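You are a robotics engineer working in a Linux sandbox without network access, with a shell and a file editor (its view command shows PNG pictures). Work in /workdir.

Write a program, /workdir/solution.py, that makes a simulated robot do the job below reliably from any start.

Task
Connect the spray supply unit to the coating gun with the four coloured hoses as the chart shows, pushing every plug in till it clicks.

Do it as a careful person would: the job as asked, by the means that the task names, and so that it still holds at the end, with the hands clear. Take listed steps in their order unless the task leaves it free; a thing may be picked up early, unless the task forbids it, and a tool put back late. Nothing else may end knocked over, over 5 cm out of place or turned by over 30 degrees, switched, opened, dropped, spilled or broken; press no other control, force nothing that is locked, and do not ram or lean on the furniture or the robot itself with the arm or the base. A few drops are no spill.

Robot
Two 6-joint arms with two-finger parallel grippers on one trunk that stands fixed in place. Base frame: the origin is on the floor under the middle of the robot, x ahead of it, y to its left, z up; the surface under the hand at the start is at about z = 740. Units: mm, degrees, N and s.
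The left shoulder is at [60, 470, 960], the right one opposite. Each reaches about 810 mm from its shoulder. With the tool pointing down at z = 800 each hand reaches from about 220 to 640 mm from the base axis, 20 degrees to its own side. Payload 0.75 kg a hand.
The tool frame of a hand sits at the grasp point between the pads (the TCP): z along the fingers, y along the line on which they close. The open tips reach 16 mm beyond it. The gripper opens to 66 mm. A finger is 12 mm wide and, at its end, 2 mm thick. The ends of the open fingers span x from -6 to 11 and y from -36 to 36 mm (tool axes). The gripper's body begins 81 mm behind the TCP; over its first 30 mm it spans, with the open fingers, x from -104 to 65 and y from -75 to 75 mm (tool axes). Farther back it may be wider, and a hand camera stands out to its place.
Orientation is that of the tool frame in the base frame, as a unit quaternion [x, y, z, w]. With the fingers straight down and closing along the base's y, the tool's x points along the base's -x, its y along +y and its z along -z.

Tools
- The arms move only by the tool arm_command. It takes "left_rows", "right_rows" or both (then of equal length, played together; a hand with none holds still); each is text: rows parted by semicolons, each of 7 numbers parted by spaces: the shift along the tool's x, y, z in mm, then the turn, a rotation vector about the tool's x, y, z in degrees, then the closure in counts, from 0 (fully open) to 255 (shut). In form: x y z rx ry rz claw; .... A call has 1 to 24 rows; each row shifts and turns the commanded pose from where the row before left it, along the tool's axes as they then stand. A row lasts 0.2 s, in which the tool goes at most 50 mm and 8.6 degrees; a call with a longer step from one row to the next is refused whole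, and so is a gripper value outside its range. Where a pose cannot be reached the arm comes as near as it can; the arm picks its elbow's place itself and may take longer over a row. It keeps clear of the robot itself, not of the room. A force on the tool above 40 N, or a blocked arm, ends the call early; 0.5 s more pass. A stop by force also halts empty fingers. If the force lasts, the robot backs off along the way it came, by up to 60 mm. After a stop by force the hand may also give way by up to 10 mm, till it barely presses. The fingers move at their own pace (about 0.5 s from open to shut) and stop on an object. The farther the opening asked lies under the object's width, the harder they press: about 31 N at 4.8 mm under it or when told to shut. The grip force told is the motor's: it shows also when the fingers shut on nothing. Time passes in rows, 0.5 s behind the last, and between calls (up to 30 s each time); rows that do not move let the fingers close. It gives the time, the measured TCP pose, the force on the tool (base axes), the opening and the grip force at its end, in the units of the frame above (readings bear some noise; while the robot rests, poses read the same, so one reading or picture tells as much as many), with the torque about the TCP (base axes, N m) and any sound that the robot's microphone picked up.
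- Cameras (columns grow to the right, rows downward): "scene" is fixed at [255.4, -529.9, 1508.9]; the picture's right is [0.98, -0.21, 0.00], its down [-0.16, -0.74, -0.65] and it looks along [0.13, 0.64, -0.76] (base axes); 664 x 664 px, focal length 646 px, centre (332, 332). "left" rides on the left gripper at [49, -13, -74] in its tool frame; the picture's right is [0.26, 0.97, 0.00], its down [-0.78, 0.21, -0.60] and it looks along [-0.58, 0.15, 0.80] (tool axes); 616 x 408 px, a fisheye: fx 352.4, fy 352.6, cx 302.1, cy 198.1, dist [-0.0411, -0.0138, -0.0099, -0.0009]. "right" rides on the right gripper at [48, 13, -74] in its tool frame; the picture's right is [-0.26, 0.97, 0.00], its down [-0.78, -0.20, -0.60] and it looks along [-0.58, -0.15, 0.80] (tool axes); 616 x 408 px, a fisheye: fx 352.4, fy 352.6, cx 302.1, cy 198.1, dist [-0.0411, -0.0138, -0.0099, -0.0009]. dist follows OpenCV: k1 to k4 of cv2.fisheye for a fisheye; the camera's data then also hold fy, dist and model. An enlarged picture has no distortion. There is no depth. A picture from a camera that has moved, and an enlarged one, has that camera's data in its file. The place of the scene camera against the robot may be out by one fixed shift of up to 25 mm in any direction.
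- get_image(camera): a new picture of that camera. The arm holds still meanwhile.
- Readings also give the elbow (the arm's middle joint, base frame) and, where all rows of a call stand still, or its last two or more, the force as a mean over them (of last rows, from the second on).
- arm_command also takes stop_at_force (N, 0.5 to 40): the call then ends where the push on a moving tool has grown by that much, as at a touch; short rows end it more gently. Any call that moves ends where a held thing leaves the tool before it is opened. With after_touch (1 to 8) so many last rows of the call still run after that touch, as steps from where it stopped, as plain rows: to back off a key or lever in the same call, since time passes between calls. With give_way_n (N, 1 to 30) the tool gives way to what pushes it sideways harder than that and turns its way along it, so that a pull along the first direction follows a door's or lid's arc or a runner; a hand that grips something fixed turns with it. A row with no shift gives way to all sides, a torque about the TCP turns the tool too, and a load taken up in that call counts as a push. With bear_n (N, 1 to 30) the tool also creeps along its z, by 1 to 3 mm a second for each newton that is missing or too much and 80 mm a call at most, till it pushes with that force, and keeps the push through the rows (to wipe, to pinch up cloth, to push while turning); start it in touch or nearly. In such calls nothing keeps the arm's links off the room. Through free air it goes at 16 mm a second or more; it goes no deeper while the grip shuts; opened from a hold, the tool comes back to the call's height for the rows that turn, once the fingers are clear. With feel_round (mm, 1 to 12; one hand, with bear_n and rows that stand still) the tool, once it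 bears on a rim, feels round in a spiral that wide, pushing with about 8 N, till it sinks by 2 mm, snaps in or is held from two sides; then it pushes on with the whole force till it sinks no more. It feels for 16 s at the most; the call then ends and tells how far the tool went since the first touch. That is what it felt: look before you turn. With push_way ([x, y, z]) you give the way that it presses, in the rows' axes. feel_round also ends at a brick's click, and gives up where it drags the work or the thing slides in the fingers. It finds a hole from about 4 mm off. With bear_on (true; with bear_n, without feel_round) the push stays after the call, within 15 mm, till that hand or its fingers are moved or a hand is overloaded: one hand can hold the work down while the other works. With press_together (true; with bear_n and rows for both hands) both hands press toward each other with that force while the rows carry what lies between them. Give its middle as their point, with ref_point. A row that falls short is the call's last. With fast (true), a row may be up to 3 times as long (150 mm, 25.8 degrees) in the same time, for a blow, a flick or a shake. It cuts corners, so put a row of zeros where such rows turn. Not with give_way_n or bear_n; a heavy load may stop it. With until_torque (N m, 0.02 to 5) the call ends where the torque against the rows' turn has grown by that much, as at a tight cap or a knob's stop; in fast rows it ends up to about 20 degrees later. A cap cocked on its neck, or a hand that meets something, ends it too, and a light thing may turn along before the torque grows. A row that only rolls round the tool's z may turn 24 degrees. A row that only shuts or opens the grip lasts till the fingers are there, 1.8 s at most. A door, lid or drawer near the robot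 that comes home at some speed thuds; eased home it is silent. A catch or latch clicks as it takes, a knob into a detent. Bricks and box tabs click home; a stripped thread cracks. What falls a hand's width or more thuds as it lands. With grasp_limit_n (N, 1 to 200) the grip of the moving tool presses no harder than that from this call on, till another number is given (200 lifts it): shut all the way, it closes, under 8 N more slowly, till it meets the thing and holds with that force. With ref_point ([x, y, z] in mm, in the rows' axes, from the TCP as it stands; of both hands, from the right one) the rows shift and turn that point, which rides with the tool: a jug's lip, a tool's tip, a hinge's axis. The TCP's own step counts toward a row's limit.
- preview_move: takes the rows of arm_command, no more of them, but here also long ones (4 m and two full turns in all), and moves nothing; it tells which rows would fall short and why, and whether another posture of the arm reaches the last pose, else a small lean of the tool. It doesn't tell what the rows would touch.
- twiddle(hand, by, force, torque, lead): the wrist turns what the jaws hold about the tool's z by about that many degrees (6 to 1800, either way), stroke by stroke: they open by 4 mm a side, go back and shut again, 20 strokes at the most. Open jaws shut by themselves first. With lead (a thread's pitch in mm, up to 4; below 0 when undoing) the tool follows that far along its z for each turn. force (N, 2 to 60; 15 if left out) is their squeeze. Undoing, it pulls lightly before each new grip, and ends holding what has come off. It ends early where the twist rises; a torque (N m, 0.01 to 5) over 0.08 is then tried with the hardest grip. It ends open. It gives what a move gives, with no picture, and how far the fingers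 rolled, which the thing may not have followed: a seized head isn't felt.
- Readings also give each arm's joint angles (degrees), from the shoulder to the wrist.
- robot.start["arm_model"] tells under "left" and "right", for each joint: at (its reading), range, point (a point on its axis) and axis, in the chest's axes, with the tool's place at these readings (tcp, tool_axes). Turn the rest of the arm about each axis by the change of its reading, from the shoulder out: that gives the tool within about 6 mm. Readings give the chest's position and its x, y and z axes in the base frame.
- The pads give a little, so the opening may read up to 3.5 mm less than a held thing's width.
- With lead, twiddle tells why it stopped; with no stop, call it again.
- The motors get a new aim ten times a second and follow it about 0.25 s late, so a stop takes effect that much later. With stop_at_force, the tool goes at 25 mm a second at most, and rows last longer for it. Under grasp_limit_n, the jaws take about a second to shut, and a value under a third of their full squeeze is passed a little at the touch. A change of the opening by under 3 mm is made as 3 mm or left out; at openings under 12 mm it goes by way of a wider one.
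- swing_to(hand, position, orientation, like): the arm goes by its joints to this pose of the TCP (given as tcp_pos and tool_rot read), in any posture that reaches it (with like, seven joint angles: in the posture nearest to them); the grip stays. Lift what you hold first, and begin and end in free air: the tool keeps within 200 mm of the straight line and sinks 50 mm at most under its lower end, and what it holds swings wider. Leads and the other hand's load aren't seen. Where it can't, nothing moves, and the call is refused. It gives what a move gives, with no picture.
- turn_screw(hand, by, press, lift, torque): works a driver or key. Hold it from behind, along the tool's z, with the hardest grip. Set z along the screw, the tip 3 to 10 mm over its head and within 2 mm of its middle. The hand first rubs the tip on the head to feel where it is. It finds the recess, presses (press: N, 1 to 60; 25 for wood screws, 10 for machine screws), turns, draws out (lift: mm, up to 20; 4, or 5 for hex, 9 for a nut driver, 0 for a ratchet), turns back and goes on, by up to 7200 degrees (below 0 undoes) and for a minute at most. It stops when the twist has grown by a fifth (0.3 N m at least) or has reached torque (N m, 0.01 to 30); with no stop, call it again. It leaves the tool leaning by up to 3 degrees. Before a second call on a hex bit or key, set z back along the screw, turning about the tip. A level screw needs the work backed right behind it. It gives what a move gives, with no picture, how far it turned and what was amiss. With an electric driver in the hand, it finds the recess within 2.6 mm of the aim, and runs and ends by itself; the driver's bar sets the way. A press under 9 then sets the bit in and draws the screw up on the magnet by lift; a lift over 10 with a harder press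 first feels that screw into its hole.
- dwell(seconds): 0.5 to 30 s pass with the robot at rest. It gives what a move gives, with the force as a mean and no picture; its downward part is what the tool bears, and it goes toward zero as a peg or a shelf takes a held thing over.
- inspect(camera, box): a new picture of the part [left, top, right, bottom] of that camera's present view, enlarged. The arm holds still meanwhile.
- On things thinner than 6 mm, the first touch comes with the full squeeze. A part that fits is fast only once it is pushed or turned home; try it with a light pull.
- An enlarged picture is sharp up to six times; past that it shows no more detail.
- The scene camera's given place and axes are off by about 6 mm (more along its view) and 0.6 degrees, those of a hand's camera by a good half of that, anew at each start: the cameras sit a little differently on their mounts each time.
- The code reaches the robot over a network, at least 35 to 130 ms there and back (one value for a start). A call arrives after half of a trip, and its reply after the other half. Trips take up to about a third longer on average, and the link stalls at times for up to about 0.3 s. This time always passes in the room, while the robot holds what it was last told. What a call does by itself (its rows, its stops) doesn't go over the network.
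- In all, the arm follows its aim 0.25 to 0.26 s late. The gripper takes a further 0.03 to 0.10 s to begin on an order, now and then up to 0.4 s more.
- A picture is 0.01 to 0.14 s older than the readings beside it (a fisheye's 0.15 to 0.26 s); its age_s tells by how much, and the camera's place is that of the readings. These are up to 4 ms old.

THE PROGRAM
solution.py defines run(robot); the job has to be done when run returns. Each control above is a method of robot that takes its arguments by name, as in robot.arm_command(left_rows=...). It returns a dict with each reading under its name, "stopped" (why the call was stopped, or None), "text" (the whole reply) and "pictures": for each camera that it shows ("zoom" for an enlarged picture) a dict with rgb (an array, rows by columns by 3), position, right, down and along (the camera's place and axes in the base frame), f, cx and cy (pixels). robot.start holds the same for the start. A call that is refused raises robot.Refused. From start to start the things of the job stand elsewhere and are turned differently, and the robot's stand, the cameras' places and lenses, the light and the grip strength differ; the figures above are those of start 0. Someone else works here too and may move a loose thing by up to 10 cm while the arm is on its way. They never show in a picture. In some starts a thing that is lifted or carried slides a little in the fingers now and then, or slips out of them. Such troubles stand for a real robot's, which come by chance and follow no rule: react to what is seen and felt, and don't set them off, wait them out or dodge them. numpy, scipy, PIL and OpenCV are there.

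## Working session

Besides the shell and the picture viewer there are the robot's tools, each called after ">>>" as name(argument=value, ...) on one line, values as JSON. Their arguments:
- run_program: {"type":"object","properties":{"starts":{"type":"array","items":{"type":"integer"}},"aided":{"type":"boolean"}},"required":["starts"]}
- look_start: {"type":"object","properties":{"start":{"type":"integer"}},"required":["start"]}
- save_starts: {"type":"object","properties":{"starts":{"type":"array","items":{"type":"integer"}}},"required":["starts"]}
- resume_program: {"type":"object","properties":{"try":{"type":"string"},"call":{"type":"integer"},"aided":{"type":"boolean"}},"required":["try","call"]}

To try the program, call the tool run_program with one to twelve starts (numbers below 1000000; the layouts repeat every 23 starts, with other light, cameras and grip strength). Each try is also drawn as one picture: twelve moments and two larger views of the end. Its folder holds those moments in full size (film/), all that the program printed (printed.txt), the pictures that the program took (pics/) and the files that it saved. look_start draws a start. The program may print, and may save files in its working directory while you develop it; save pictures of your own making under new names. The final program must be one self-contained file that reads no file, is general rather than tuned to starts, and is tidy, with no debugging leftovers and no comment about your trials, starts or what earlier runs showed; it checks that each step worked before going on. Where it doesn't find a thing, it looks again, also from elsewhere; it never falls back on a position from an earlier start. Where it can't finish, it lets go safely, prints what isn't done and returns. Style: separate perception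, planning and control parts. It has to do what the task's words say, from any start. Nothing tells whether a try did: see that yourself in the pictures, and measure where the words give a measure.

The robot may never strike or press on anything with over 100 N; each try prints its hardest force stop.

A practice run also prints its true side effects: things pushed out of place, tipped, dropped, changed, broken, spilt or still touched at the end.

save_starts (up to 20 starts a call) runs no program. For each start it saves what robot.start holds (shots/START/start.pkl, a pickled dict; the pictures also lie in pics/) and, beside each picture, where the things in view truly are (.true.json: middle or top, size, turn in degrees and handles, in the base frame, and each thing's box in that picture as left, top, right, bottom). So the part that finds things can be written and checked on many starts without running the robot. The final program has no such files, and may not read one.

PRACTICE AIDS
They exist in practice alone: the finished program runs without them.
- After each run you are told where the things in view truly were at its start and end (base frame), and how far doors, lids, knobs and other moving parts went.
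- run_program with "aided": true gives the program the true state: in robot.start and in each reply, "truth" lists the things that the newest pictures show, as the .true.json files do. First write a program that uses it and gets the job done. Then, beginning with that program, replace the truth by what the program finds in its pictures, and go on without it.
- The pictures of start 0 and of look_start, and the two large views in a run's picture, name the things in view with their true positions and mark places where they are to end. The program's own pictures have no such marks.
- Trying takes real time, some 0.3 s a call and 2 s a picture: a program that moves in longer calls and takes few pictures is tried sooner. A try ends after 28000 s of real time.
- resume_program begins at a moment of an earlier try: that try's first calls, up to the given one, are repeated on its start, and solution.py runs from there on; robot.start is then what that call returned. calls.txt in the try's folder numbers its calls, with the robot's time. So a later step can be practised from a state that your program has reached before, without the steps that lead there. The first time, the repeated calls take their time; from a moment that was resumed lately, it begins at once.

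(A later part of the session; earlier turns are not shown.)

```bash
cd /workdir; cat parts/30_arm.py parts/90_dev.py
```

```text
# ======================================================================================================
# Control
# ======================================================================================================

class Setback(Exception):
    """A step did not work out."""


def pose_in(reply, side):
    return Pose(np.array(reply[f'{side}_tcp_pos'], float), Rotation.from_quat(reply[f'{side}_tool_rot']).as_matrix())


def camera_in(picture):
    axes = np.transpose([picture['right'], picture['down'], picture['along']])
    return Pose(np.array(picture['position'], float), Rotation.from_matrix(axes).as_matrix())


class Lags:
    """How far each joint trails its command: by a sag, and by friction against the way it last went."""

    def __init__(self):
        self.values = np.array([[0, -0.45, 0.05, 0, 0, 0], [0.22, 1.15, 0.5, 0.22, 0.22, 0.2]]).T
        self.doubts = np.tile(np.diag([0.3, 0.15]) ** 2, (6, 1, 1))

    def expected(self, ways):
        return self.values[:, 0] + ways * self.values[:, 1]

    def learn(self, seen, ways, travel):
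        """A Kalman filter for each joint."""
        self.doubts += np.diag([0.02, 0.008]) ** 2 * (1 + travel / 3)
        for k in np.flatnonzero(ways):
            slope = np.array([1, ways[k]])
            gain = self.doubts[k] @ slope / (slope @ self.doubts[k] @ slope + 0.1 ** 2)
            self.values[k] += gain * np.clip(seen[k] - slope @ self.values[k], -1, 1)
            self.doubts[k] -= np.outer(gain, slope @ self.doubts[k])
        self.values[:, 1] = self.values[:, 1].clip(0.05)


class Arm:
    """One arm with its gripper and camera. Poses are the true ones, as far as the bench knows them."""
    STIFFNESS = np.array([6.0, 9.0, 9.0, 2.0, 3.0, 2.0])  # N m per degree

    def __init__(self, robot, side, bench):
        self.robot, self.side, self.bench = robot, side, bench
        self.chain = Chain(robot.start, side)
        self.lags = Lags()
        self.sounds = []
        self.take_in(robot.start)
        self.command, self.asked_opening = self.read, FULL_OPENING
        self.given_mount = self.mount = self.read.inverse() @ camera_in(robot.start['pictures'][side])

    @property
    def pose(self):
        return self.bench.true_pose(self.side, self.read)

    def take_in(self, reply):
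        self.read = pose_in(reply, self.side)
        self.joints = self.chain.solve(self.read, np.array(reply[f'{self.side}_joint angles'])[Chain.MOVING])[0]
        self.opening = reply[f'{self.side}_opening']
        self.force = np.array(reply[f'{self.side}_force'])
        self.stopped = reply['stopped']
        self.sounds += re.findall(r'heard: (.*)', reply['text'])

    def view_of(self, picture):
        read = camera_in(picture) @ self.given_mount.inverse()
        return View(picture, self.bench.true_pose(self.side, read), self.mount, self.opening)

    def look(self, points=None):
        """A new picture; with points, an enlarged one of the part that holds them."""
        if points is None:
            return self.view_of(self.robot.get_image(camera=self.side)['pictures'][self.side])
        whole = View(self.robot.start['pictures'][self.side], self.pose, self.mount, self.opening)
        pixels, size = whole.project(points), np.array(whole.rgb.shape[1::-1])
        half = np.clip(np.ptp(pixels, axis=0).max() / 2, 52, size.min() / 2 - 1)
        middle = np.clip((pixels.min(0) + pixels.max(0)) / 2, half, size - half)
        box = [int(value) for value in (*(middle - half), *(middle + half))]
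        return self.view_of(self.robot.inspect(camera=self.side, box=box)['pictures']['zoom'])

    def send(self, commands):
        """Commands these poses, a row each, and holds the last for one more."""
        claw = round(255 * (1 - self.asked_opening / FULL_OPENING))
        rows = []
        for command in [*commands, commands[-1]]:
            step = self.command.inverse() @ command
            count = int(max(np.linalg.norm(step.p) / 45, np.linalg.norm(turn_of(step.R)) / 8.3)) + 1
            part = turn_of(step.R) / count
            rows += [' '.join(f'{value:.3f}' for value in (*step.p @ turn(k * part) / count, *part)) + f' {claw}'
                     for k in range(count)]
            self.command = command
        for first in range(0, len(rows), 24):
            self.take_in(self.robot.arm_command(**{f'{self.side}_rows': ';'.join(rows[first:first + 24])}))
            if self.stopped:
                self.command = self.read
                return

    def move(self, *stops, stride=30.0):
        """Goes through these poses. Each joint's command leads it by as much as it is going to trail."""
        reads = [self.read] + [self.bench.read_pose(self.side, stop) for stop in stops]
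        before = joints = self.joints
        ways, runs, commands = np.zeros(6), np.zeros(6), []
        for pose in (pose for a, b in zip(reads, reads[1:]) for pose in self.chain.between(a, b, stride)):
            last, (joints, _) = joints, self.chain.solve(pose, joints)
            step = joints - last
            runs = np.where(step * runs >= 0, runs + step, step)
            ways = np.where(np.abs(runs) > 0.04, np.sign(runs), ways)
            commands.append(self.chain.forward(joints + self.lags.expected(ways))[0])
        self.send(commands)
        if self.stopped:
            raise Setback(f'the {self.side} arm was stopped: {self.stopped}')
        seen = self.chain.solve(self.command, joints)[0] - self.joints
        if np.abs(seen - self.lags.expected(ways)).max() > 2.5:
            self.command = self.chain.forward(self.joints + self.lags.expected(ways))[0]
            return
        moved, direct = self.joints - before, np.abs(joints - before - runs) < 0.01
        went = np.where(direct & (np.abs(moved) > 0.06), np.sign(moved), ways * (direct | (np.abs(runs) > 0.5)))
        self.lags.learn(seen, went, np.abs(moved).sum())

    def reach(self, pose, within, point=np.zeros(3)):
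        """Goes slowly to the pose, and corrects till the point (in the tool frame) is that near its place."""
        for _ in range(4):
            self.move(pose, stride=10.0)
            if np.linalg.norm(self.pose.place(point) - pose.place(point)) < within:
                return

    def push(self, pose, force, point):
        """Aims at the pose and pushes ahead with the point (in the tool frame), allowing for how the joints give."""
        read = self.bench.read_pose(self.side, pose)
        joints = self.chain.solve(read, self.joints)[0]
        slopes = self.chain.forward(joints)[1]
        ways = np.sign(np.linalg.solve(slopes, np.r_[X_AXIS, 0, 0, 0]))
        torques = slopes.T @ np.r_[X_AXIS, np.cross(read.R @ point, X_AXIS) / Chain.HAND_LENGTH] * force / 1000
        self.send([self.chain.forward(joints + self.lags.expected(ways) + torques / self.STIFFNESS)[0]])

    def travel(self, goal, boxes):
        self.move(*route(self.chain, self.pose, goal, max(self.opening, self.asked_opening), boxes))

    def grip(self, opening):
        self.asked_opening = opening
        self.send([self.command] * 2)

    def relax(self):
        """Takes the push off the joints."""
        self.send([self.chain.forward(self.joints + self.lags.expected(0))[0]])

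    def heard(self, sound):
        """Whether the sound has come since it was last asked for."""
        others = [each for each in self.sounds if sound not in each]
        came, self.sounds = len(others) < len(self.sounds), others
        return came


# ---- development hooks
import pickle, time, traceback, os
np.set_printoptions(suppress=True, precision=1, linewidth=200)
_log = open('log.txt', 'w', buffering=1)
_S = dict(n=0, truth=None, t=0, calls=0)
def LOG(*a): print('%5.1f #%d' % (_S['t'], _S['calls']), *a, file=_log)
def _dots(im, uv, col=(255, 0, 255), r=1.2):
    for u in np.reshape(uv, (-1, 2)):
        if np.abs(u).max() < 5000: cv2.circle(im, (int(round(u[0] * 16)), int(round(u[1] * 16))), int(r * 16), col, -1, cv2.LINE_AA, 4)
    return im
def _im(v):
    if '_dbg' not in v.picture:
        v.picture['_dbg'] = v.rgb[..., ::-1].copy()
    return v.picture['_dbg']
def _save(v): cv2.imwrite('v%03d.jpg' % v.picture.get('_n', 0), _im(v)[::-1, ::-1])
def _tr(v, colour, p):
    t = v.picture.get('_truth')
    if isinstance(t, dict): t = t.get('things', t)
    c = [o for o in t or [] if o['name'] == colour + ' hose plug']
    if not c: return ''
    o = min(c, key=lambda o: np.linalg.norm(np.array(o['centre']) - p))
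    return 'TRUE %s yaw %s tilt %s ERR %s' % (o['centre'], o['yaw'] + 90, o['tilt'], p - o['centre'])
def _wrap(owner, name, after=None, before=None):
    get = owner.__getitem__ if isinstance(owner, dict) else lambda n: getattr(owner, n)
    f = get(name)
    def g(*a, **k):
        if before: before(*a, **k)
        r = f(*a, **k)
        if after: after(r, *a, **k)
        return r
    if isinstance(owner, dict): owner[name] = g
    else: setattr(owner, name, g)
def _plug(r, v, colour, prior, *a):
    p, su, ma = r; loc = v.hand.inverse() @ p
    LOG('  fit_plug v%d' % v.picture.get('_n', 0), colour, p.p, 'head %.1f tilt %.1f' % (p.heading, np.degrees(np.arcsin(p.R[2, 0]))), 'moved', p.p - prior.p, 'inhand', loc.p, 'pitch %.1f sup %.2f match %.2f' % (np.degrees(np.arcsin(loc.R[2, 0])), su, ma), _tr(v, colour, p.p))
    _dots(_im(v), v.project(p.place(plug_outline(v, p)[:, :3]))); _save(v)
def _plugs(r, v, colour, *a):
    for p, m in r:
        LOG('  found v%d' % v.picture.get('_n', 0), colour, p.p, 'head %.0f match %.2f' % (p.heading, m), _tr(v, colour, p.p))
        _dots(_im(v), v.project(p.place(np.array([[x, 0, 0.] for x in (0, 10, 20, 25, 30)]))), (0, 255, 255))
    _save(v)
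def _ring(r, v, guess, radius, hidden):
    LOG('  fit_ring v%d' % v.picture.get('_n', 0), r[0], 'guess', guess, 'sup %.2f' % r[1])
    _dots(_im(v), v.project(arc(r[0], radius, Y_AXIS, Z_AXIS, np.arange(0, 360, 15))[:, :3]), (255, 0, 0)); _save(v)
def _rings(r, v, *a):
    _dots(_im(v), v.project(r), (0, 255, 0), 2); _save(v)
def _clut(r, v, *a):
    _dots(_im(v), v.project(r), (0, 128, 255), .6); _save(v)
_G = globals()
_wrap(_G, 'fit_plug', _plug); _wrap(_G, 'find_plugs', _plugs); _wrap(_G, 'fit_ring', _ring); _wrap(_G, 'find_rings', _rings); _wrap(_G, 'clutter', _clut)
_wrap(_G, 'socket_row', lambda r, v, u: LOG('  row', u, np.reshape(r, (-1, 3))[:, :2].ravel()))
_wrap(_G, 'measure_mount', lambda r, v: LOG('  mount', r.p))
_wrap(_G, 'best_roll', None)
_wrap(Bench, 'add_rings', lambda r, b, *a: LOG('  bench', b.middles, {k: (e.p, turn_of(e.R)) for k, e in b.errors.items()}))
def _mv(r, arm, *stops, **k):
    g = stops[-1]
    LOG(' ', arm.side[0], 'move', g.p, arm.chain.angles(g), 'err', arm.pose.p - g.p, turn_of(arm.pose.R @ g.R.T), 'F', arm.force, 'open', arm.opening)
_wrap(Arm, 'move', _mv)
def _push(r, arm, g, f, *a):
    q = arm.chain.solve(arm.bench.read_pose(arm.side, g), arm.joints)[0]
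    LOG(' ', arm.side[0], 'push', f, g.p, 'err', arm.pose.p - g.p, turn_of(arm.pose.R @ g.R.T), 'dq', np.round(10 * (arm.joints - q)), 'F', arm.force, arm.sounds, arm.stopped or '')
_wrap(Arm, 'push', _push)
_wrap(Arm, 'grip', lambda r, arm, o: LOG(' ', arm.side[0], 'grip', o, arm.opening))
_wrap(Arm, 'relax', lambda r, arm: LOG(' ', arm.side[0], 'relax', arm.pose.p, arm.force))
def _look(v, arm, *a):
    pickle.dump(({k: x for k, x in v.picture.items() if k not in ('_dbg', 'rgb')}, v.hand.p, v.hand.R, v.mount.p, v.mount.R, v.opening, arm.side, {k: m for k, m in arm.bench.middles.items()}), open('v%03d.pkl' % v.picture['_n'], 'wb'))
    cv2.imwrite('r%03d.png' % v.picture['_n'], v.rgb[..., ::-1]); _save(v)
_wrap(Arm, 'look', _look)
_wrap(Job, 'plan', lambda r, j, l, o: LOG('  plan', r.side, r.grasp, 'cost %.1f' % r.cost, r.plugs_in, len(o)))
_wrap(Job, 'connect', before=lambda j, l: LOG('CONNECT', l, l.tries))
_wrap(Job, 'push_home', before=lambda j, arm, grip, socket, roll: LOG('  PUSH socket', socket, 'vs bench', socket - min((j.socket(l) for l in j.links), key=lambda s: np.linalg.norm(s - socket)), 'roll %.0f' % roll, 'grip', grip.p, arm.chain.angles(grip)))
_print = print
class _Cut(BaseException): pass
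def print(*a, **k):
    _print(*a, **k)
    if 'file' not in k:
        LOG('PRINT', *a); _S['prints'] = _S.get('prints', 0) + 1
def _enc(o):
    if isinstance(o, _Robot): return ('@robot',)
    if isinstance(o, Bench) and _S.get('inb'): return ('@bench',)
    if isinstance(o, View): return None
    if type(o).__name__ in _G and type(o) is _G[type(o).__name__] and type(o).__module__ == Pose.__module__:
        return ('@obj', type(o).__name__, {k: _enc(v) for k, v in o.__dict__.items() if k != 'sightings'})
    if isinstance(o, dict): return {k: _enc(v) for k, v in o.items()}
    if isinstance(o, list): return [_enc(v) for v in o]
    return o
def _dec(o, robot):
    if isinstance(o, tuple) and o and isinstance(o[0], str):
        if o[0] == '@robot': return robot
        if o[0] == '@obj':
            x = object.__new__(_G[o[1]]); x.__dict__.update({k: _dec(v, robot) for k, v in o[2].items()}); return x
    if isinstance(o, dict): return {k: _dec(v, robot) for k, v in o.items()}
    if isinstance(o, list): return [_dec(v, robot) for v in o]
    return o
def _dump(name):
    def f(job, *a):
        pickle.dump((name, _enc(job), _enc(list(a)), dict(_S, truth=None)), open('s%03d.pkl' % _S['calls'], 'wb'))
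    return f
for _n in ('connect', 'push_home'): _wrap(Job, _n, before=_dump(_n))
def _load(robot, folder, call):
    name, job, args, S = pickle.load(open(f'/workdir/runs/{folder}/s{call:03d}.pkl', 'rb'))
    robot.start = pickle.load(open(f'/workdir/runs/{folder}/start.pkl', 'rb'))
    _S.update(calls=S['calls'], t=S['t'])
    job = _dec(job, robot); args = _dec(args, robot); job.bench.sightings = []
    for arm in job.arms.values(): arm.bench = job.bench
    return job, [job.arms[a.side] if isinstance(a, Arm) else a for a in args]
class _Robot:
    def __init__(s, r): s._r = r; s.start = r.start; s.Refused = r.Refused
    def __getattr__(s, name):
        def f(**k):
            if _S.get('prints', 0) >= MAXPRINT or time.time() - _S['t0'] > MAXTIME: raise _Cut()
            t = time.time()
            r = getattr(s._r, name)(**k); _S['calls'] += 1; _S['t'] = r.get('t', _S['t'])
            _T[name] = _T.get(name, np.zeros(2)) + [1, time.time() - t]
            for p in (r.get('pictures') or {}).values():
                p['_n'] = _S['calls']; p['_truth'] = r.get('truth')
            h = re.findall(r'heard: .*', r['text'])
            if h or r.get('stopped'): LOG('   ', h, r.get('stopped'))
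            return r
        return f
_run = run; _T = {}
MAXPRINT, MAXTIME = 4, 1000
def run(robot):
    _S['t0'] = time.time(); robot = _Robot(robot)
    try:
        if 'experiment' in _G: experiment(robot)
        else: _run(robot)
    except _Cut: _print('CUT')
    except Exception: _print(traceback.format_exc())
    if 'arm_model' in robot.start: pickle.dump({k: v for k, v in robot.start.items()}, open('start.pkl', 'wb'))
    _print('real %.0f s from %s, sim %.0f s, %d calls' % (time.time() - _S['t0'], time.strftime('%H:%M:%S', time.gmtime(_S['t0'])), _S['t'], _S['calls']), _T)
```

```bash
cd /workdir; cat parts/40_job.py; cat dev/h.py dev/lay.py dev/mont.py
```

```text
@dataclass(eq=False)
class Link:
    """One end of a hose, and the socket that it belongs in."""
    colour: str
    unit: str
    index: int
    place: np.ndarray  # where its plug was last seen, or is first looked for
    plug: Pose = None
    done: bool = False
    tries: int = 0

    def __str__(self):
        return f'{self.colour} hose to socket {self.index + 1} of the {self.unit} unit'


class Job:
    MOST_TRIES = 7

    def __init__(self, robot):
        self.robot = robot
        self.bench = Bench()
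        self.arms = {side: Arm(robot, side, self.bench) for side in ('left', 'right')}
        self.parked = set()
        self.links = []

    # ----- The room that the arms share

    def boxes(self):
        return self.bench.boxes() + [plug_box(self.socket(link)) for link in self.links if link.done]

    def socket(self, link):
        return self.bench.socket(link.unit, link.index)

    def park(self, arm):
        if arm.side not in self.parked:
            arm.travel(Pose(np.array([270, 500 * arm.chain.outward, 990.0]), tool_axes(0, 0)), self.boxes())
            self.parked.add(arm.side)

    def use(self, side):
        """The arm on this side, with the other one out of its way."""
        self.park(self.arms['left' if side == 'right' else 'right'])
        self.parked.discard(side)
        return self.arms[side]

    def look_at(self, target, distance, pitch, sides):
        """A picture of the target by the first of these arms that can take it, with that arm; or two Nones."""
        for side in sides:
            hand = viewpoint(self.arms[side].chain, self.arms[side].mount, target, distance, pitch)
            if hand is not None:
                arm = self.use(side)
                arm.asked_opening = FULL_OPENING
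                arm.travel(hand, self.boxes())
                return arm, arm.look()
        return None, None

    # ----- Finding things

    def find_unit(self, side, unit):
        """Finds the unit's sockets from above and from the front, which also shows how the hand truly lies."""
        arm = self.arms[side]
        views = [arm.view_of(self.robot.start['pictures'][side])]
        arm.mount = measure_mount(views)
        row = socket_row(arm.view_of(views[0].picture), unit)
        first = np.array([480, 230 if unit == 'supply' else 0, SOCKET_Z])
        targets = [first + shift * Y_AXIS for shift in (0, 110, -110, 220, -220, 55, -55, 165, -165, 0)]
        for target in targets:
            view = self.look_at(row.mean(0) if len(row) else target, 340, 0, [side])[1]
            if view is not None:
                views.append(view)
                arm.mount = measure_mount(views)
                view = arm.view_of(view.picture)
            seen, row = len(row), [] if view is None else socket_row(view, unit)
            if len(row) == 4:
                self.bench.add_rings(side, view, unit, row)
                return self.sight_unit(side, unit, 250, 28)
            if len(row) < seen:
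                row = []
        raise Setback(f'the sockets of the {unit} unit were not found')

    def sight_unit(self, side, unit, distance, pitch):
        view = self.look_at(self.bench.socket(unit, 1.5), distance, pitch, [side])[1]
        if view is not None:
            rings = find_rings(view, self.bench.socket(unit, 1.5), (100, 35))[:4]
            if len(rings) > 1:
                self.bench.add_rings(side, view, unit, rings[np.argsort(-rings[:, 1])])

    def note_plugs(self, view, links):
        """Gives each plug in the view to the open link of its colour that expects one nearest to it."""
        face = min(x for x, _ in self.bench.middles.values())
        for colour in {link.colour for link in links}:
            ends = [link for link in self.links if link.colour == colour and not link.done]
            for plug, _ in find_plugs(view, colour, self.boxes(), lambda places: np.abs(places[:, 0] - face + 120) < 190)[::-1]:
                link = min(ends, key=lambda end: np.linalg.norm(end.place - plug.p))
                if link in links:
                    link.plug = plug
        for link in links:
            link.place = link.place if link.plug is None else link.plug.p

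    def survey(self, links):
        """Looks over the table till the plugs of these links are found, the likeliest places first."""
        (face, left), (_, right) = self.bench.middles['supply'], self.bench.middles['gun']
        for pitch, start in ((-18, 235), (0, 300)):
            targets = [np.array([face - 110, y, TABLE]) for y in np.arange(left + start, right - 430, -130)]
            while targets and (missing := [link for link in links if link.plug is None]):
                target = targets.pop(np.argmin([min(abs(link.place[1] - y) for link in missing) for _, y, _ in targets]))
                view = self.look_at(target, 330, pitch, self.sides_for(target))[1]
                if view is not None:
                    self.note_plugs(view, missing)

    def sides_for(self, place):
        """The two sides, the handier one first."""
        return sorted(self.arms, key=lambda side: (np.linalg.norm(self.arms[side].chain.shoulder - place)
                                                   + 120 * (side in self.parked)))

    # ----- Taking a plug

    def plan(self, link, obstacles):
        """How to take the link's plug: to plug it in, or else to lay it where that is easier."""
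        boxes, plug = self.boxes(), link.plug
        obstacles = lying(plug.p, plug.heading).place(obstacles)

        def best(planner, *more):
            plans = [planner(arm.chain, self.bench, plug, obstacles, *more, boxes) for arm in self.arms.values()]
            return min(filter(None, plans), key=lambda plan: plan.cost + 2 * (plan.side in self.parked), default=None)

        plugging = best(plan_plugging, self.socket(link))
        if plugging is not None and plugging.cost < 12:
            return plugging
        plans = list(filter(None, (plugging, best(plan_shifting))))
        if not plans:
            raise Setback('there is no way to take the plug')
        return min(plans, key=lambda plan: plan.cost + (0 if plan.plugs_in else 6 + 3 * link.tries))

    def examine(self, link, plan):
        """Measures the link's plug from above. Returns what lies round it, in its level frame."""
        arm, boxes = self.use(plan.side), self.boxes()
        hand = lying(link.plug.p, link.plug.heading) @ plan.grasp.hand
        choices = [hand @ Pose(np.array([aside, 0, -back])) for aside, back in ((35, 105), (22, 85), (0, 70))]
        above = next((pose for pose in choices if arm.chain.reaches(self.bench.read_pose(arm.side, pose))
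                      and clearance(stacked([pose]), plan.grasp.opening, boxes) > 5), choices[-1])
        arm.asked_opening = next((opening for opening in (FULL_OPENING, 45) if clearance(stacked([above]), opening, boxes) > 12),
                                 plan.grasp.opening)
        arm.travel(above, boxes)
        view = arm.look()
        link.plug = None
        self.note_plugs(view, [link])
        if link.plug is None:
            raise Setback('the plug is no longer where it was seen')
        self.measure(view, link, link.plug, [4, 4, 1.5, 8, 5])
        return lying(link.plug.p, link.plug.heading).local(clutter(view, link.colour, link.plug, boxes))

    def measure(self, view, link, prior, spread):
        plug, support, match = fit_plug(view, link.colour, prior, spread, self.bench.boxes())
        if support + 0.5 * match < 0.7:
            link.plug = None
            raise Setback('the plug is not where it was expected')
        link.plug, link.place = plug, plug.p

    def pick(self, arm, link, grasp):
        """Takes the plug and lifts it. Returns the hand's pose in the plug's frame."""
        def hand():
            return lying(link.plug.p, link.plug.heading) @ grasp.hand

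        if grasp.opening < arm.asked_opening:
            arm.grip(grasp.opening)
        arm.asked_opening = grasp.opening
        arm.move(backed(hand(), 70), backed(hand(), 36))
        self.measure(arm.look(round_plug(link.plug, 20)), link, link.plug, [5, 5, 4, 4, 4])
        arm.reach(backed(hand(), 18), 2.0)
        arm.reach(backed(hand(), grasp.rise), 2.2)
        if grasp.rise > 0.8:
            arm.grip(grasp.width + 1)
            arm.move(hand())
        grip = replace(grasp, skew=0, pitch=grasp.pitch - link.plug.tilt, roll=0).hand
        link.plug = None
        arm.grip(0)
        self.check_hold(arm, grasp.on_hose)
        arm.move(backed(arm.pose, 55))
        self.check_hold(arm, grasp.on_hose)
        return grip

    @staticmethod
    def check_hold(arm, on_hose=False):
        low, high = (2.5, 9) if on_hose else (12, 19.5)
        if not low < arm.opening < high:
            raise Setback(f'the fingers are {arm.opening:.0f} mm apart, so they do not hold the plug')

    def held(self, view, link, grip):
        """The hand's pose in the frame of the plug that it holds, as the view shows it."""
        plug, support, match = fit_plug(view, link.colour, view.hand @ grip.inverse(), [4, 0.7, 3, 3, 8])
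        if support < 0.4:
            raise Setback('the plug has moved too far in the fingers')
        axis = plug.R[:, 0]
        side = unit_vector(np.cross(axis, view.hand.R[:, 2]))
        return Pose(plug.p, np.c_[axis, side, np.cross(axis, side)]).inverse() @ view.hand

    def put_down(self, arm, link, spot, grasp):
        hand = backed(spot @ grasp.hand, grasp.rise + 3)
        arm.travel(backed(hand, 30), self.boxes())
        arm.reach(hand, 3.0)
        link.place = spot.p
        self.let_go(arm, grasp.opening)

    def let_go(self, arm, opening):
        arm.grip(opening)
        arm.move(backed(arm.pose, 70))

    # ----- Plugging in

    def sight_socket(self, arm, link, socket, grip, within):
        """The socket's place and the hold on the plug, both from one picture."""
        self.check_hold(arm)
        around = socket + grid([0], [-1, 1], [-1, 1]) * (within + 13)
        view = arm.look(np.vstack([around, round_plug(arm.pose @ grip.inverse(), 5)]))
        grip = self.held(view, link, grip)
        hidden = behind_plug(view, view.hand @ grip.inverse())
        for guess in find_rings(view, socket, (within + 10, within + 10), hidden):
            ring, support = fit_ring(view, guess, RING_RADIUS[link.unit], hidden)
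            if support > 0.3 and np.abs(guess - socket).max() <= within:
                return ring, grip
        return None, grip

    def plug_in(self, arm, link, grip):
        grip = self.held(arm.look(round_plug(arm.pose @ grip.inverse(), 8)), link, grip)
        expected, boxes = self.socket(link), self.boxes()
        roll, cost = best_roll(arm.chain, grip, expected, boxes)
        if cost > 40:
            raise Setback('the plug lies badly in the fingers')
        for aside in (5, -7, 17):
            arm.travel(plugging_pose(grip, expected - aside * Y_AXIS * arm.chain.outward, roll, 45), boxes)
            socket, grip = self.sight_socket(arm, link, expected, grip, 20)
            if socket is not None:
                break
        for _ in range(3):
            if socket is None:
                raise Setback('the socket was not seen')
            arm.move(plugging_pose(grip, socket, roll, 25), stride=10.0)
            socket, grip = self.sight_socket(arm, link, socket, grip, 8)
            if socket is not None and self.push_home(arm, grip, socket, roll):
                link.done = True
                arm.relax()
                return self.let_go(arm, 26)
        raise Setback('the plug did not click in')

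    def push_home(self, arm, grip, socket, roll):
        home = plugging_pose(grip, socket, roll)
        arm.reach(home.shifted(-14 * X_AXIS), 1.0, grip.local(PLUG_HALF * X_AXIS))
        arm.heard('snap')
        arm.move(home.shifted(-6.5 * X_AXIS), stride=4.0)
        for force in (11, 17, 22, 26, 30, 34):
            arm.push(home.shifted((arm.pose.p - home.p + 1.2)[0] * X_AXIS), force, grip.local(np.zeros(3)))
            if arm.heard('snap'):
                return True
            if arm.stopped:
                break
        return False

    # ----- The whole job

    def connect(self, link):
        if link.plug is None:
            self.survey([link])
        if link.plug is None:
            raise Setback('the plug was not found')
        first = self.plan(link, np.zeros((0, 3)))
        obstacles = self.examine(link, first)
        plan = self.plan(link, obstacles)
        spot = lying([*link.plug.p[:2], TABLE + HEX_RADIUS], link.plug.heading)
        if not plan.plugs_in:
            arm, overview = self.look_at(np.array([self.socket(link)[0] - 110, link.place[1], TABLE]), 330, -18, [plan.side])
            spot = overview and plan_spot([each.chain for each in self.arms.values()], arm.chain, self.bench, link.plug,
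                                          plan.grasp, overview, self.socket(link), self.boxes())
            if spot is None:
                raise Setback('there is no better place for the plug')
        if plan.side != first.side or not plan.plugs_in:
            self.examine(link, plan)
        arm = self.arms[plan.side]
        try:
            grip = self.pick(arm, link, plan.grasp)
            if plan.plugs_in:
                self.plug_in(arm, link, grip)
            else:
                self.put_down(arm, link, spot, plan.grasp)
                link.plug = spot
        except Setback:
            self.recover(arm, link, spot, plan.grasp)
            raise

    def recover(self, arm, link, spot, grasp):
        """Lays down what the hand holds, and takes the hand up."""
        if arm.asked_opening == 0 and arm.opening > 2 and arm.pose.p[2] > TABLE + 35:
            arm.move(arm.pose.shifted(-np.clip(arm.pose.p[0] - self.socket(link)[0] + 60, 0, 45) * X_AXIS))
            self.put_down(arm, link, spot, grasp)
        else:
            link.place = np.array([*arm.pose.p[:2], TABLE])
            self.let_go(arm, grasp.opening)

    def next_link(self, links):
        """Plugs near the sockets go first, before other hoses can come to lie on them."""
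        def lateness(link):
            away = np.abs(link.place - self.bench.socket(link.unit, 3 if link.unit == 'supply' else 0))
            return 0.7 * away[0] + away[1] + 150 * max(link.tries - 1, 0)
        return min(links, key=lateness)

    def work(self):
        self.find_unit('left', 'supply')
        self.find_unit('right', 'gun')
        for colour, indices in {'blue': (0, 2), 'yellow': (1, 0), 'red': (2, 3), 'white': (3, 1)}.items():
            for unit, index, outward in zip(('supply', 'gun'), indices, (105, -150)):
                self.links.append(Link(colour, unit, index, np.array([*self.bench.middles[unit] + [-110, outward], TABLE])))
        for unit in ('supply', 'gun'):
            self.survey([link for link in self.links if link.unit == unit])
            while links := [link for link in self.links if link.unit == unit and not link.done and link.tries < self.MOST_TRIES]:
                link = self.next_link(links)
                link.tries += 1
                try:
                    self.connect(link)
                except Setback as setback:
                    print(f'{link}: {setback}')


def run(robot):
    job = Job(robot)
    try:
        job.work()
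    except Setback as setback:
        print(f'Given up: {setback}')
    for arm in job.arms.values():
        job.park(arm)
    for link in job.links:
        if not link.done:
            print(f'Not done: {link}')
"""dev helpers: load the parts as one namespace"""
import sys,glob,pickle,json,time
sys.path.insert(0,'/workdir/dev')
for _f in sorted(glob.glob('/workdir/parts/[0-8]*.py')): exec(compile(open(_f).read(),_f,'exec'),globals())
from mont import mont
np.set_printoptions(suppress=True,precision=2,linewidth=220)
def rpose(rep,side): return Pose(np.array(rep[side+'_tcp_pos'],float),Rotation.from_quat(rep[side+'_tool_rot']).as_matrix())
def campose(d): return Pose(np.array(d['position'],float),Rotation.from_matrix(np.array([d['right'],d['down'],d['along']]).T).as_matrix())
def start(s): return pickle.load(open(f'/workdir/shots/{s}/start.pkl','rb'))
def sview(st,side):
    h=rpose(st,side); d=st['pictures'][side]; return View(d,h,h.inverse()@campose(d),st[side+'_opening'])
def dots(im,uv,col=(255,0,255),r=1.3):
    for u in np.reshape(uv,(-1,2)):
        if np.abs(u).max()<5000: cv2.circle(im,(int(round(u[0]*16)),int(round(u[1]*16))),int(r*16),col,-1,cv2.LINE_AA,4)
    return im
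def bgr(v): return v.rgb[...,::-1].copy()
def rview(run,n):
    d,hp,hR,mp,mR,op,side,mid=pickle.load(open(f'/workdir/runs/{run}/v{n:03d}.pkl','rb'))
    d['rgb']=cv2.imread(f'/workdir/runs/{run}/r{n:03d}.png')[...,::-1].copy()
    v=View(d,Pose(hp,hR),Pose(mp,mR),op); v.side=side; v.bench=Bench(); v.bench.middles=mid; return v
from h import *
LAY={0:(506,350),1:(506,250),2:(456,300),3:(506,350),4:(506,400),5:(456,400),6:(456,350),7:(456,300),8:(506,300),9:(456,300),10:(506,450),11:(556,350),12:(556,350),13:(506,350),14:(456,400),15:(506,250),16:(456,400),17:(506,250),18:(506,300),19:(456,300),20:(456,250),21:(506,300),22:(506,350)}
WIRE={'blue':(0,2),'yellow':(1,0),'red':(2,3),'white':(3,1)}
def truebench(s):
    X,Y=LAY[s%23]; b=Bench(); b.middles={'supply':np.array([X+.5,Y-104.5]),'gun':np.array([X+.5,Y-350.])}; return b
def trueplugs(s):
    th={}
    for f in glob.glob(f'/workdir/shots/{s}/pics/*.true.json'):
        for o in json.load(open(f))['things']:
            if 'plug' in o['name']: th[(o['name'].split()[0],tuple(o['centre']))]=o
    out=[]
    for (c,p),o in th.items():
        h=(o['yaw']+90+90)%180-90   # -90..90
        h=h if (np.sin(np.radians(h))>0)==(p[1]>100) else h+180
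        out.append((c,lying(p,(h+180)%360-180)))
    return out
if __name__=='__main__':
  for s in range(23):
    st=start(s); b=truebench(s); ch={k:Chain(st,k) for k in ('left','right')}; row=[]
    for c,p in sorted(trueplugs(s),key=lambda t:(t[1].p[1]<100,t[0])):
        u='supply' if p.p[1]>100 else 'gun'; so=b.socket(u,WIRE[c][u=='gun'])
        pl=[plan_plugging(k,b,p,np.zeros((0,3)),so,b.boxes()) for k in ch.values()]; pl=min([x for x in pl if x],key=lambda x:x.cost,default=None)
        f=lambda x:'%s(%d,%d,%d,%d)%.0f'%(x.side[0].upper(),x.grasp.skew,x.grasp.pitch,x.grasp.roll,x.grasp.along,x.cost) if x else 'NONE'
        t=c[0]+':'+f(pl)
        if pl is None or pl.cost>10:
            q=[plan_shifting(k,b,p,np.zeros((0,3)),b.boxes()) for k in ch.values()]; t+='>'+f(min([x for x in q if x],key=lambda x:x.cost,default=None))
        row.append(t)
    print(s,' '.join(row))
import sys,cv2,numpy as np
def mont(fs,out,cols=2,w=None,flip=False):
    ims=[]
    for f in fs:
        im=cv2.imread(f) if isinstance(f,str) else f
        if flip: im=np.ascontiguousarray(im[::-1,::-1])
        if w: im=cv2.resize(im,(w,int(im.shape[0]*w/im.shape[1])),interpolation=cv2.INTER_AREA if w<im.shape[1] else cv2.INTER_CUBIC)
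        if isinstance(f,str): cv2.putText(im,f.split('/')[-1][:-4],(5,15),0,.5,(0,255,255),1)
        ims.append(im)
    W=max(i.shape[1] for i in ims); rows=[]
    for k in range(0,len(ims),cols):
        g=ims[k:k+cols]; H=max(i.shape[0] for i in g); r=np.zeros((H,W*cols,3),np.uint8)
        for j,i in enumerate(g): r[:i.shape[0],j*W:j*W+i.shape[1]]=i
        rows.append(r)
    cv2.imwrite(out,np.vstack(rows))
if __name__=='__main__':
    a=sys.argv[1:]
    mont(a[4:],a[0],int(a[1]),int(a[2]) or None,a[3]=='1')
```

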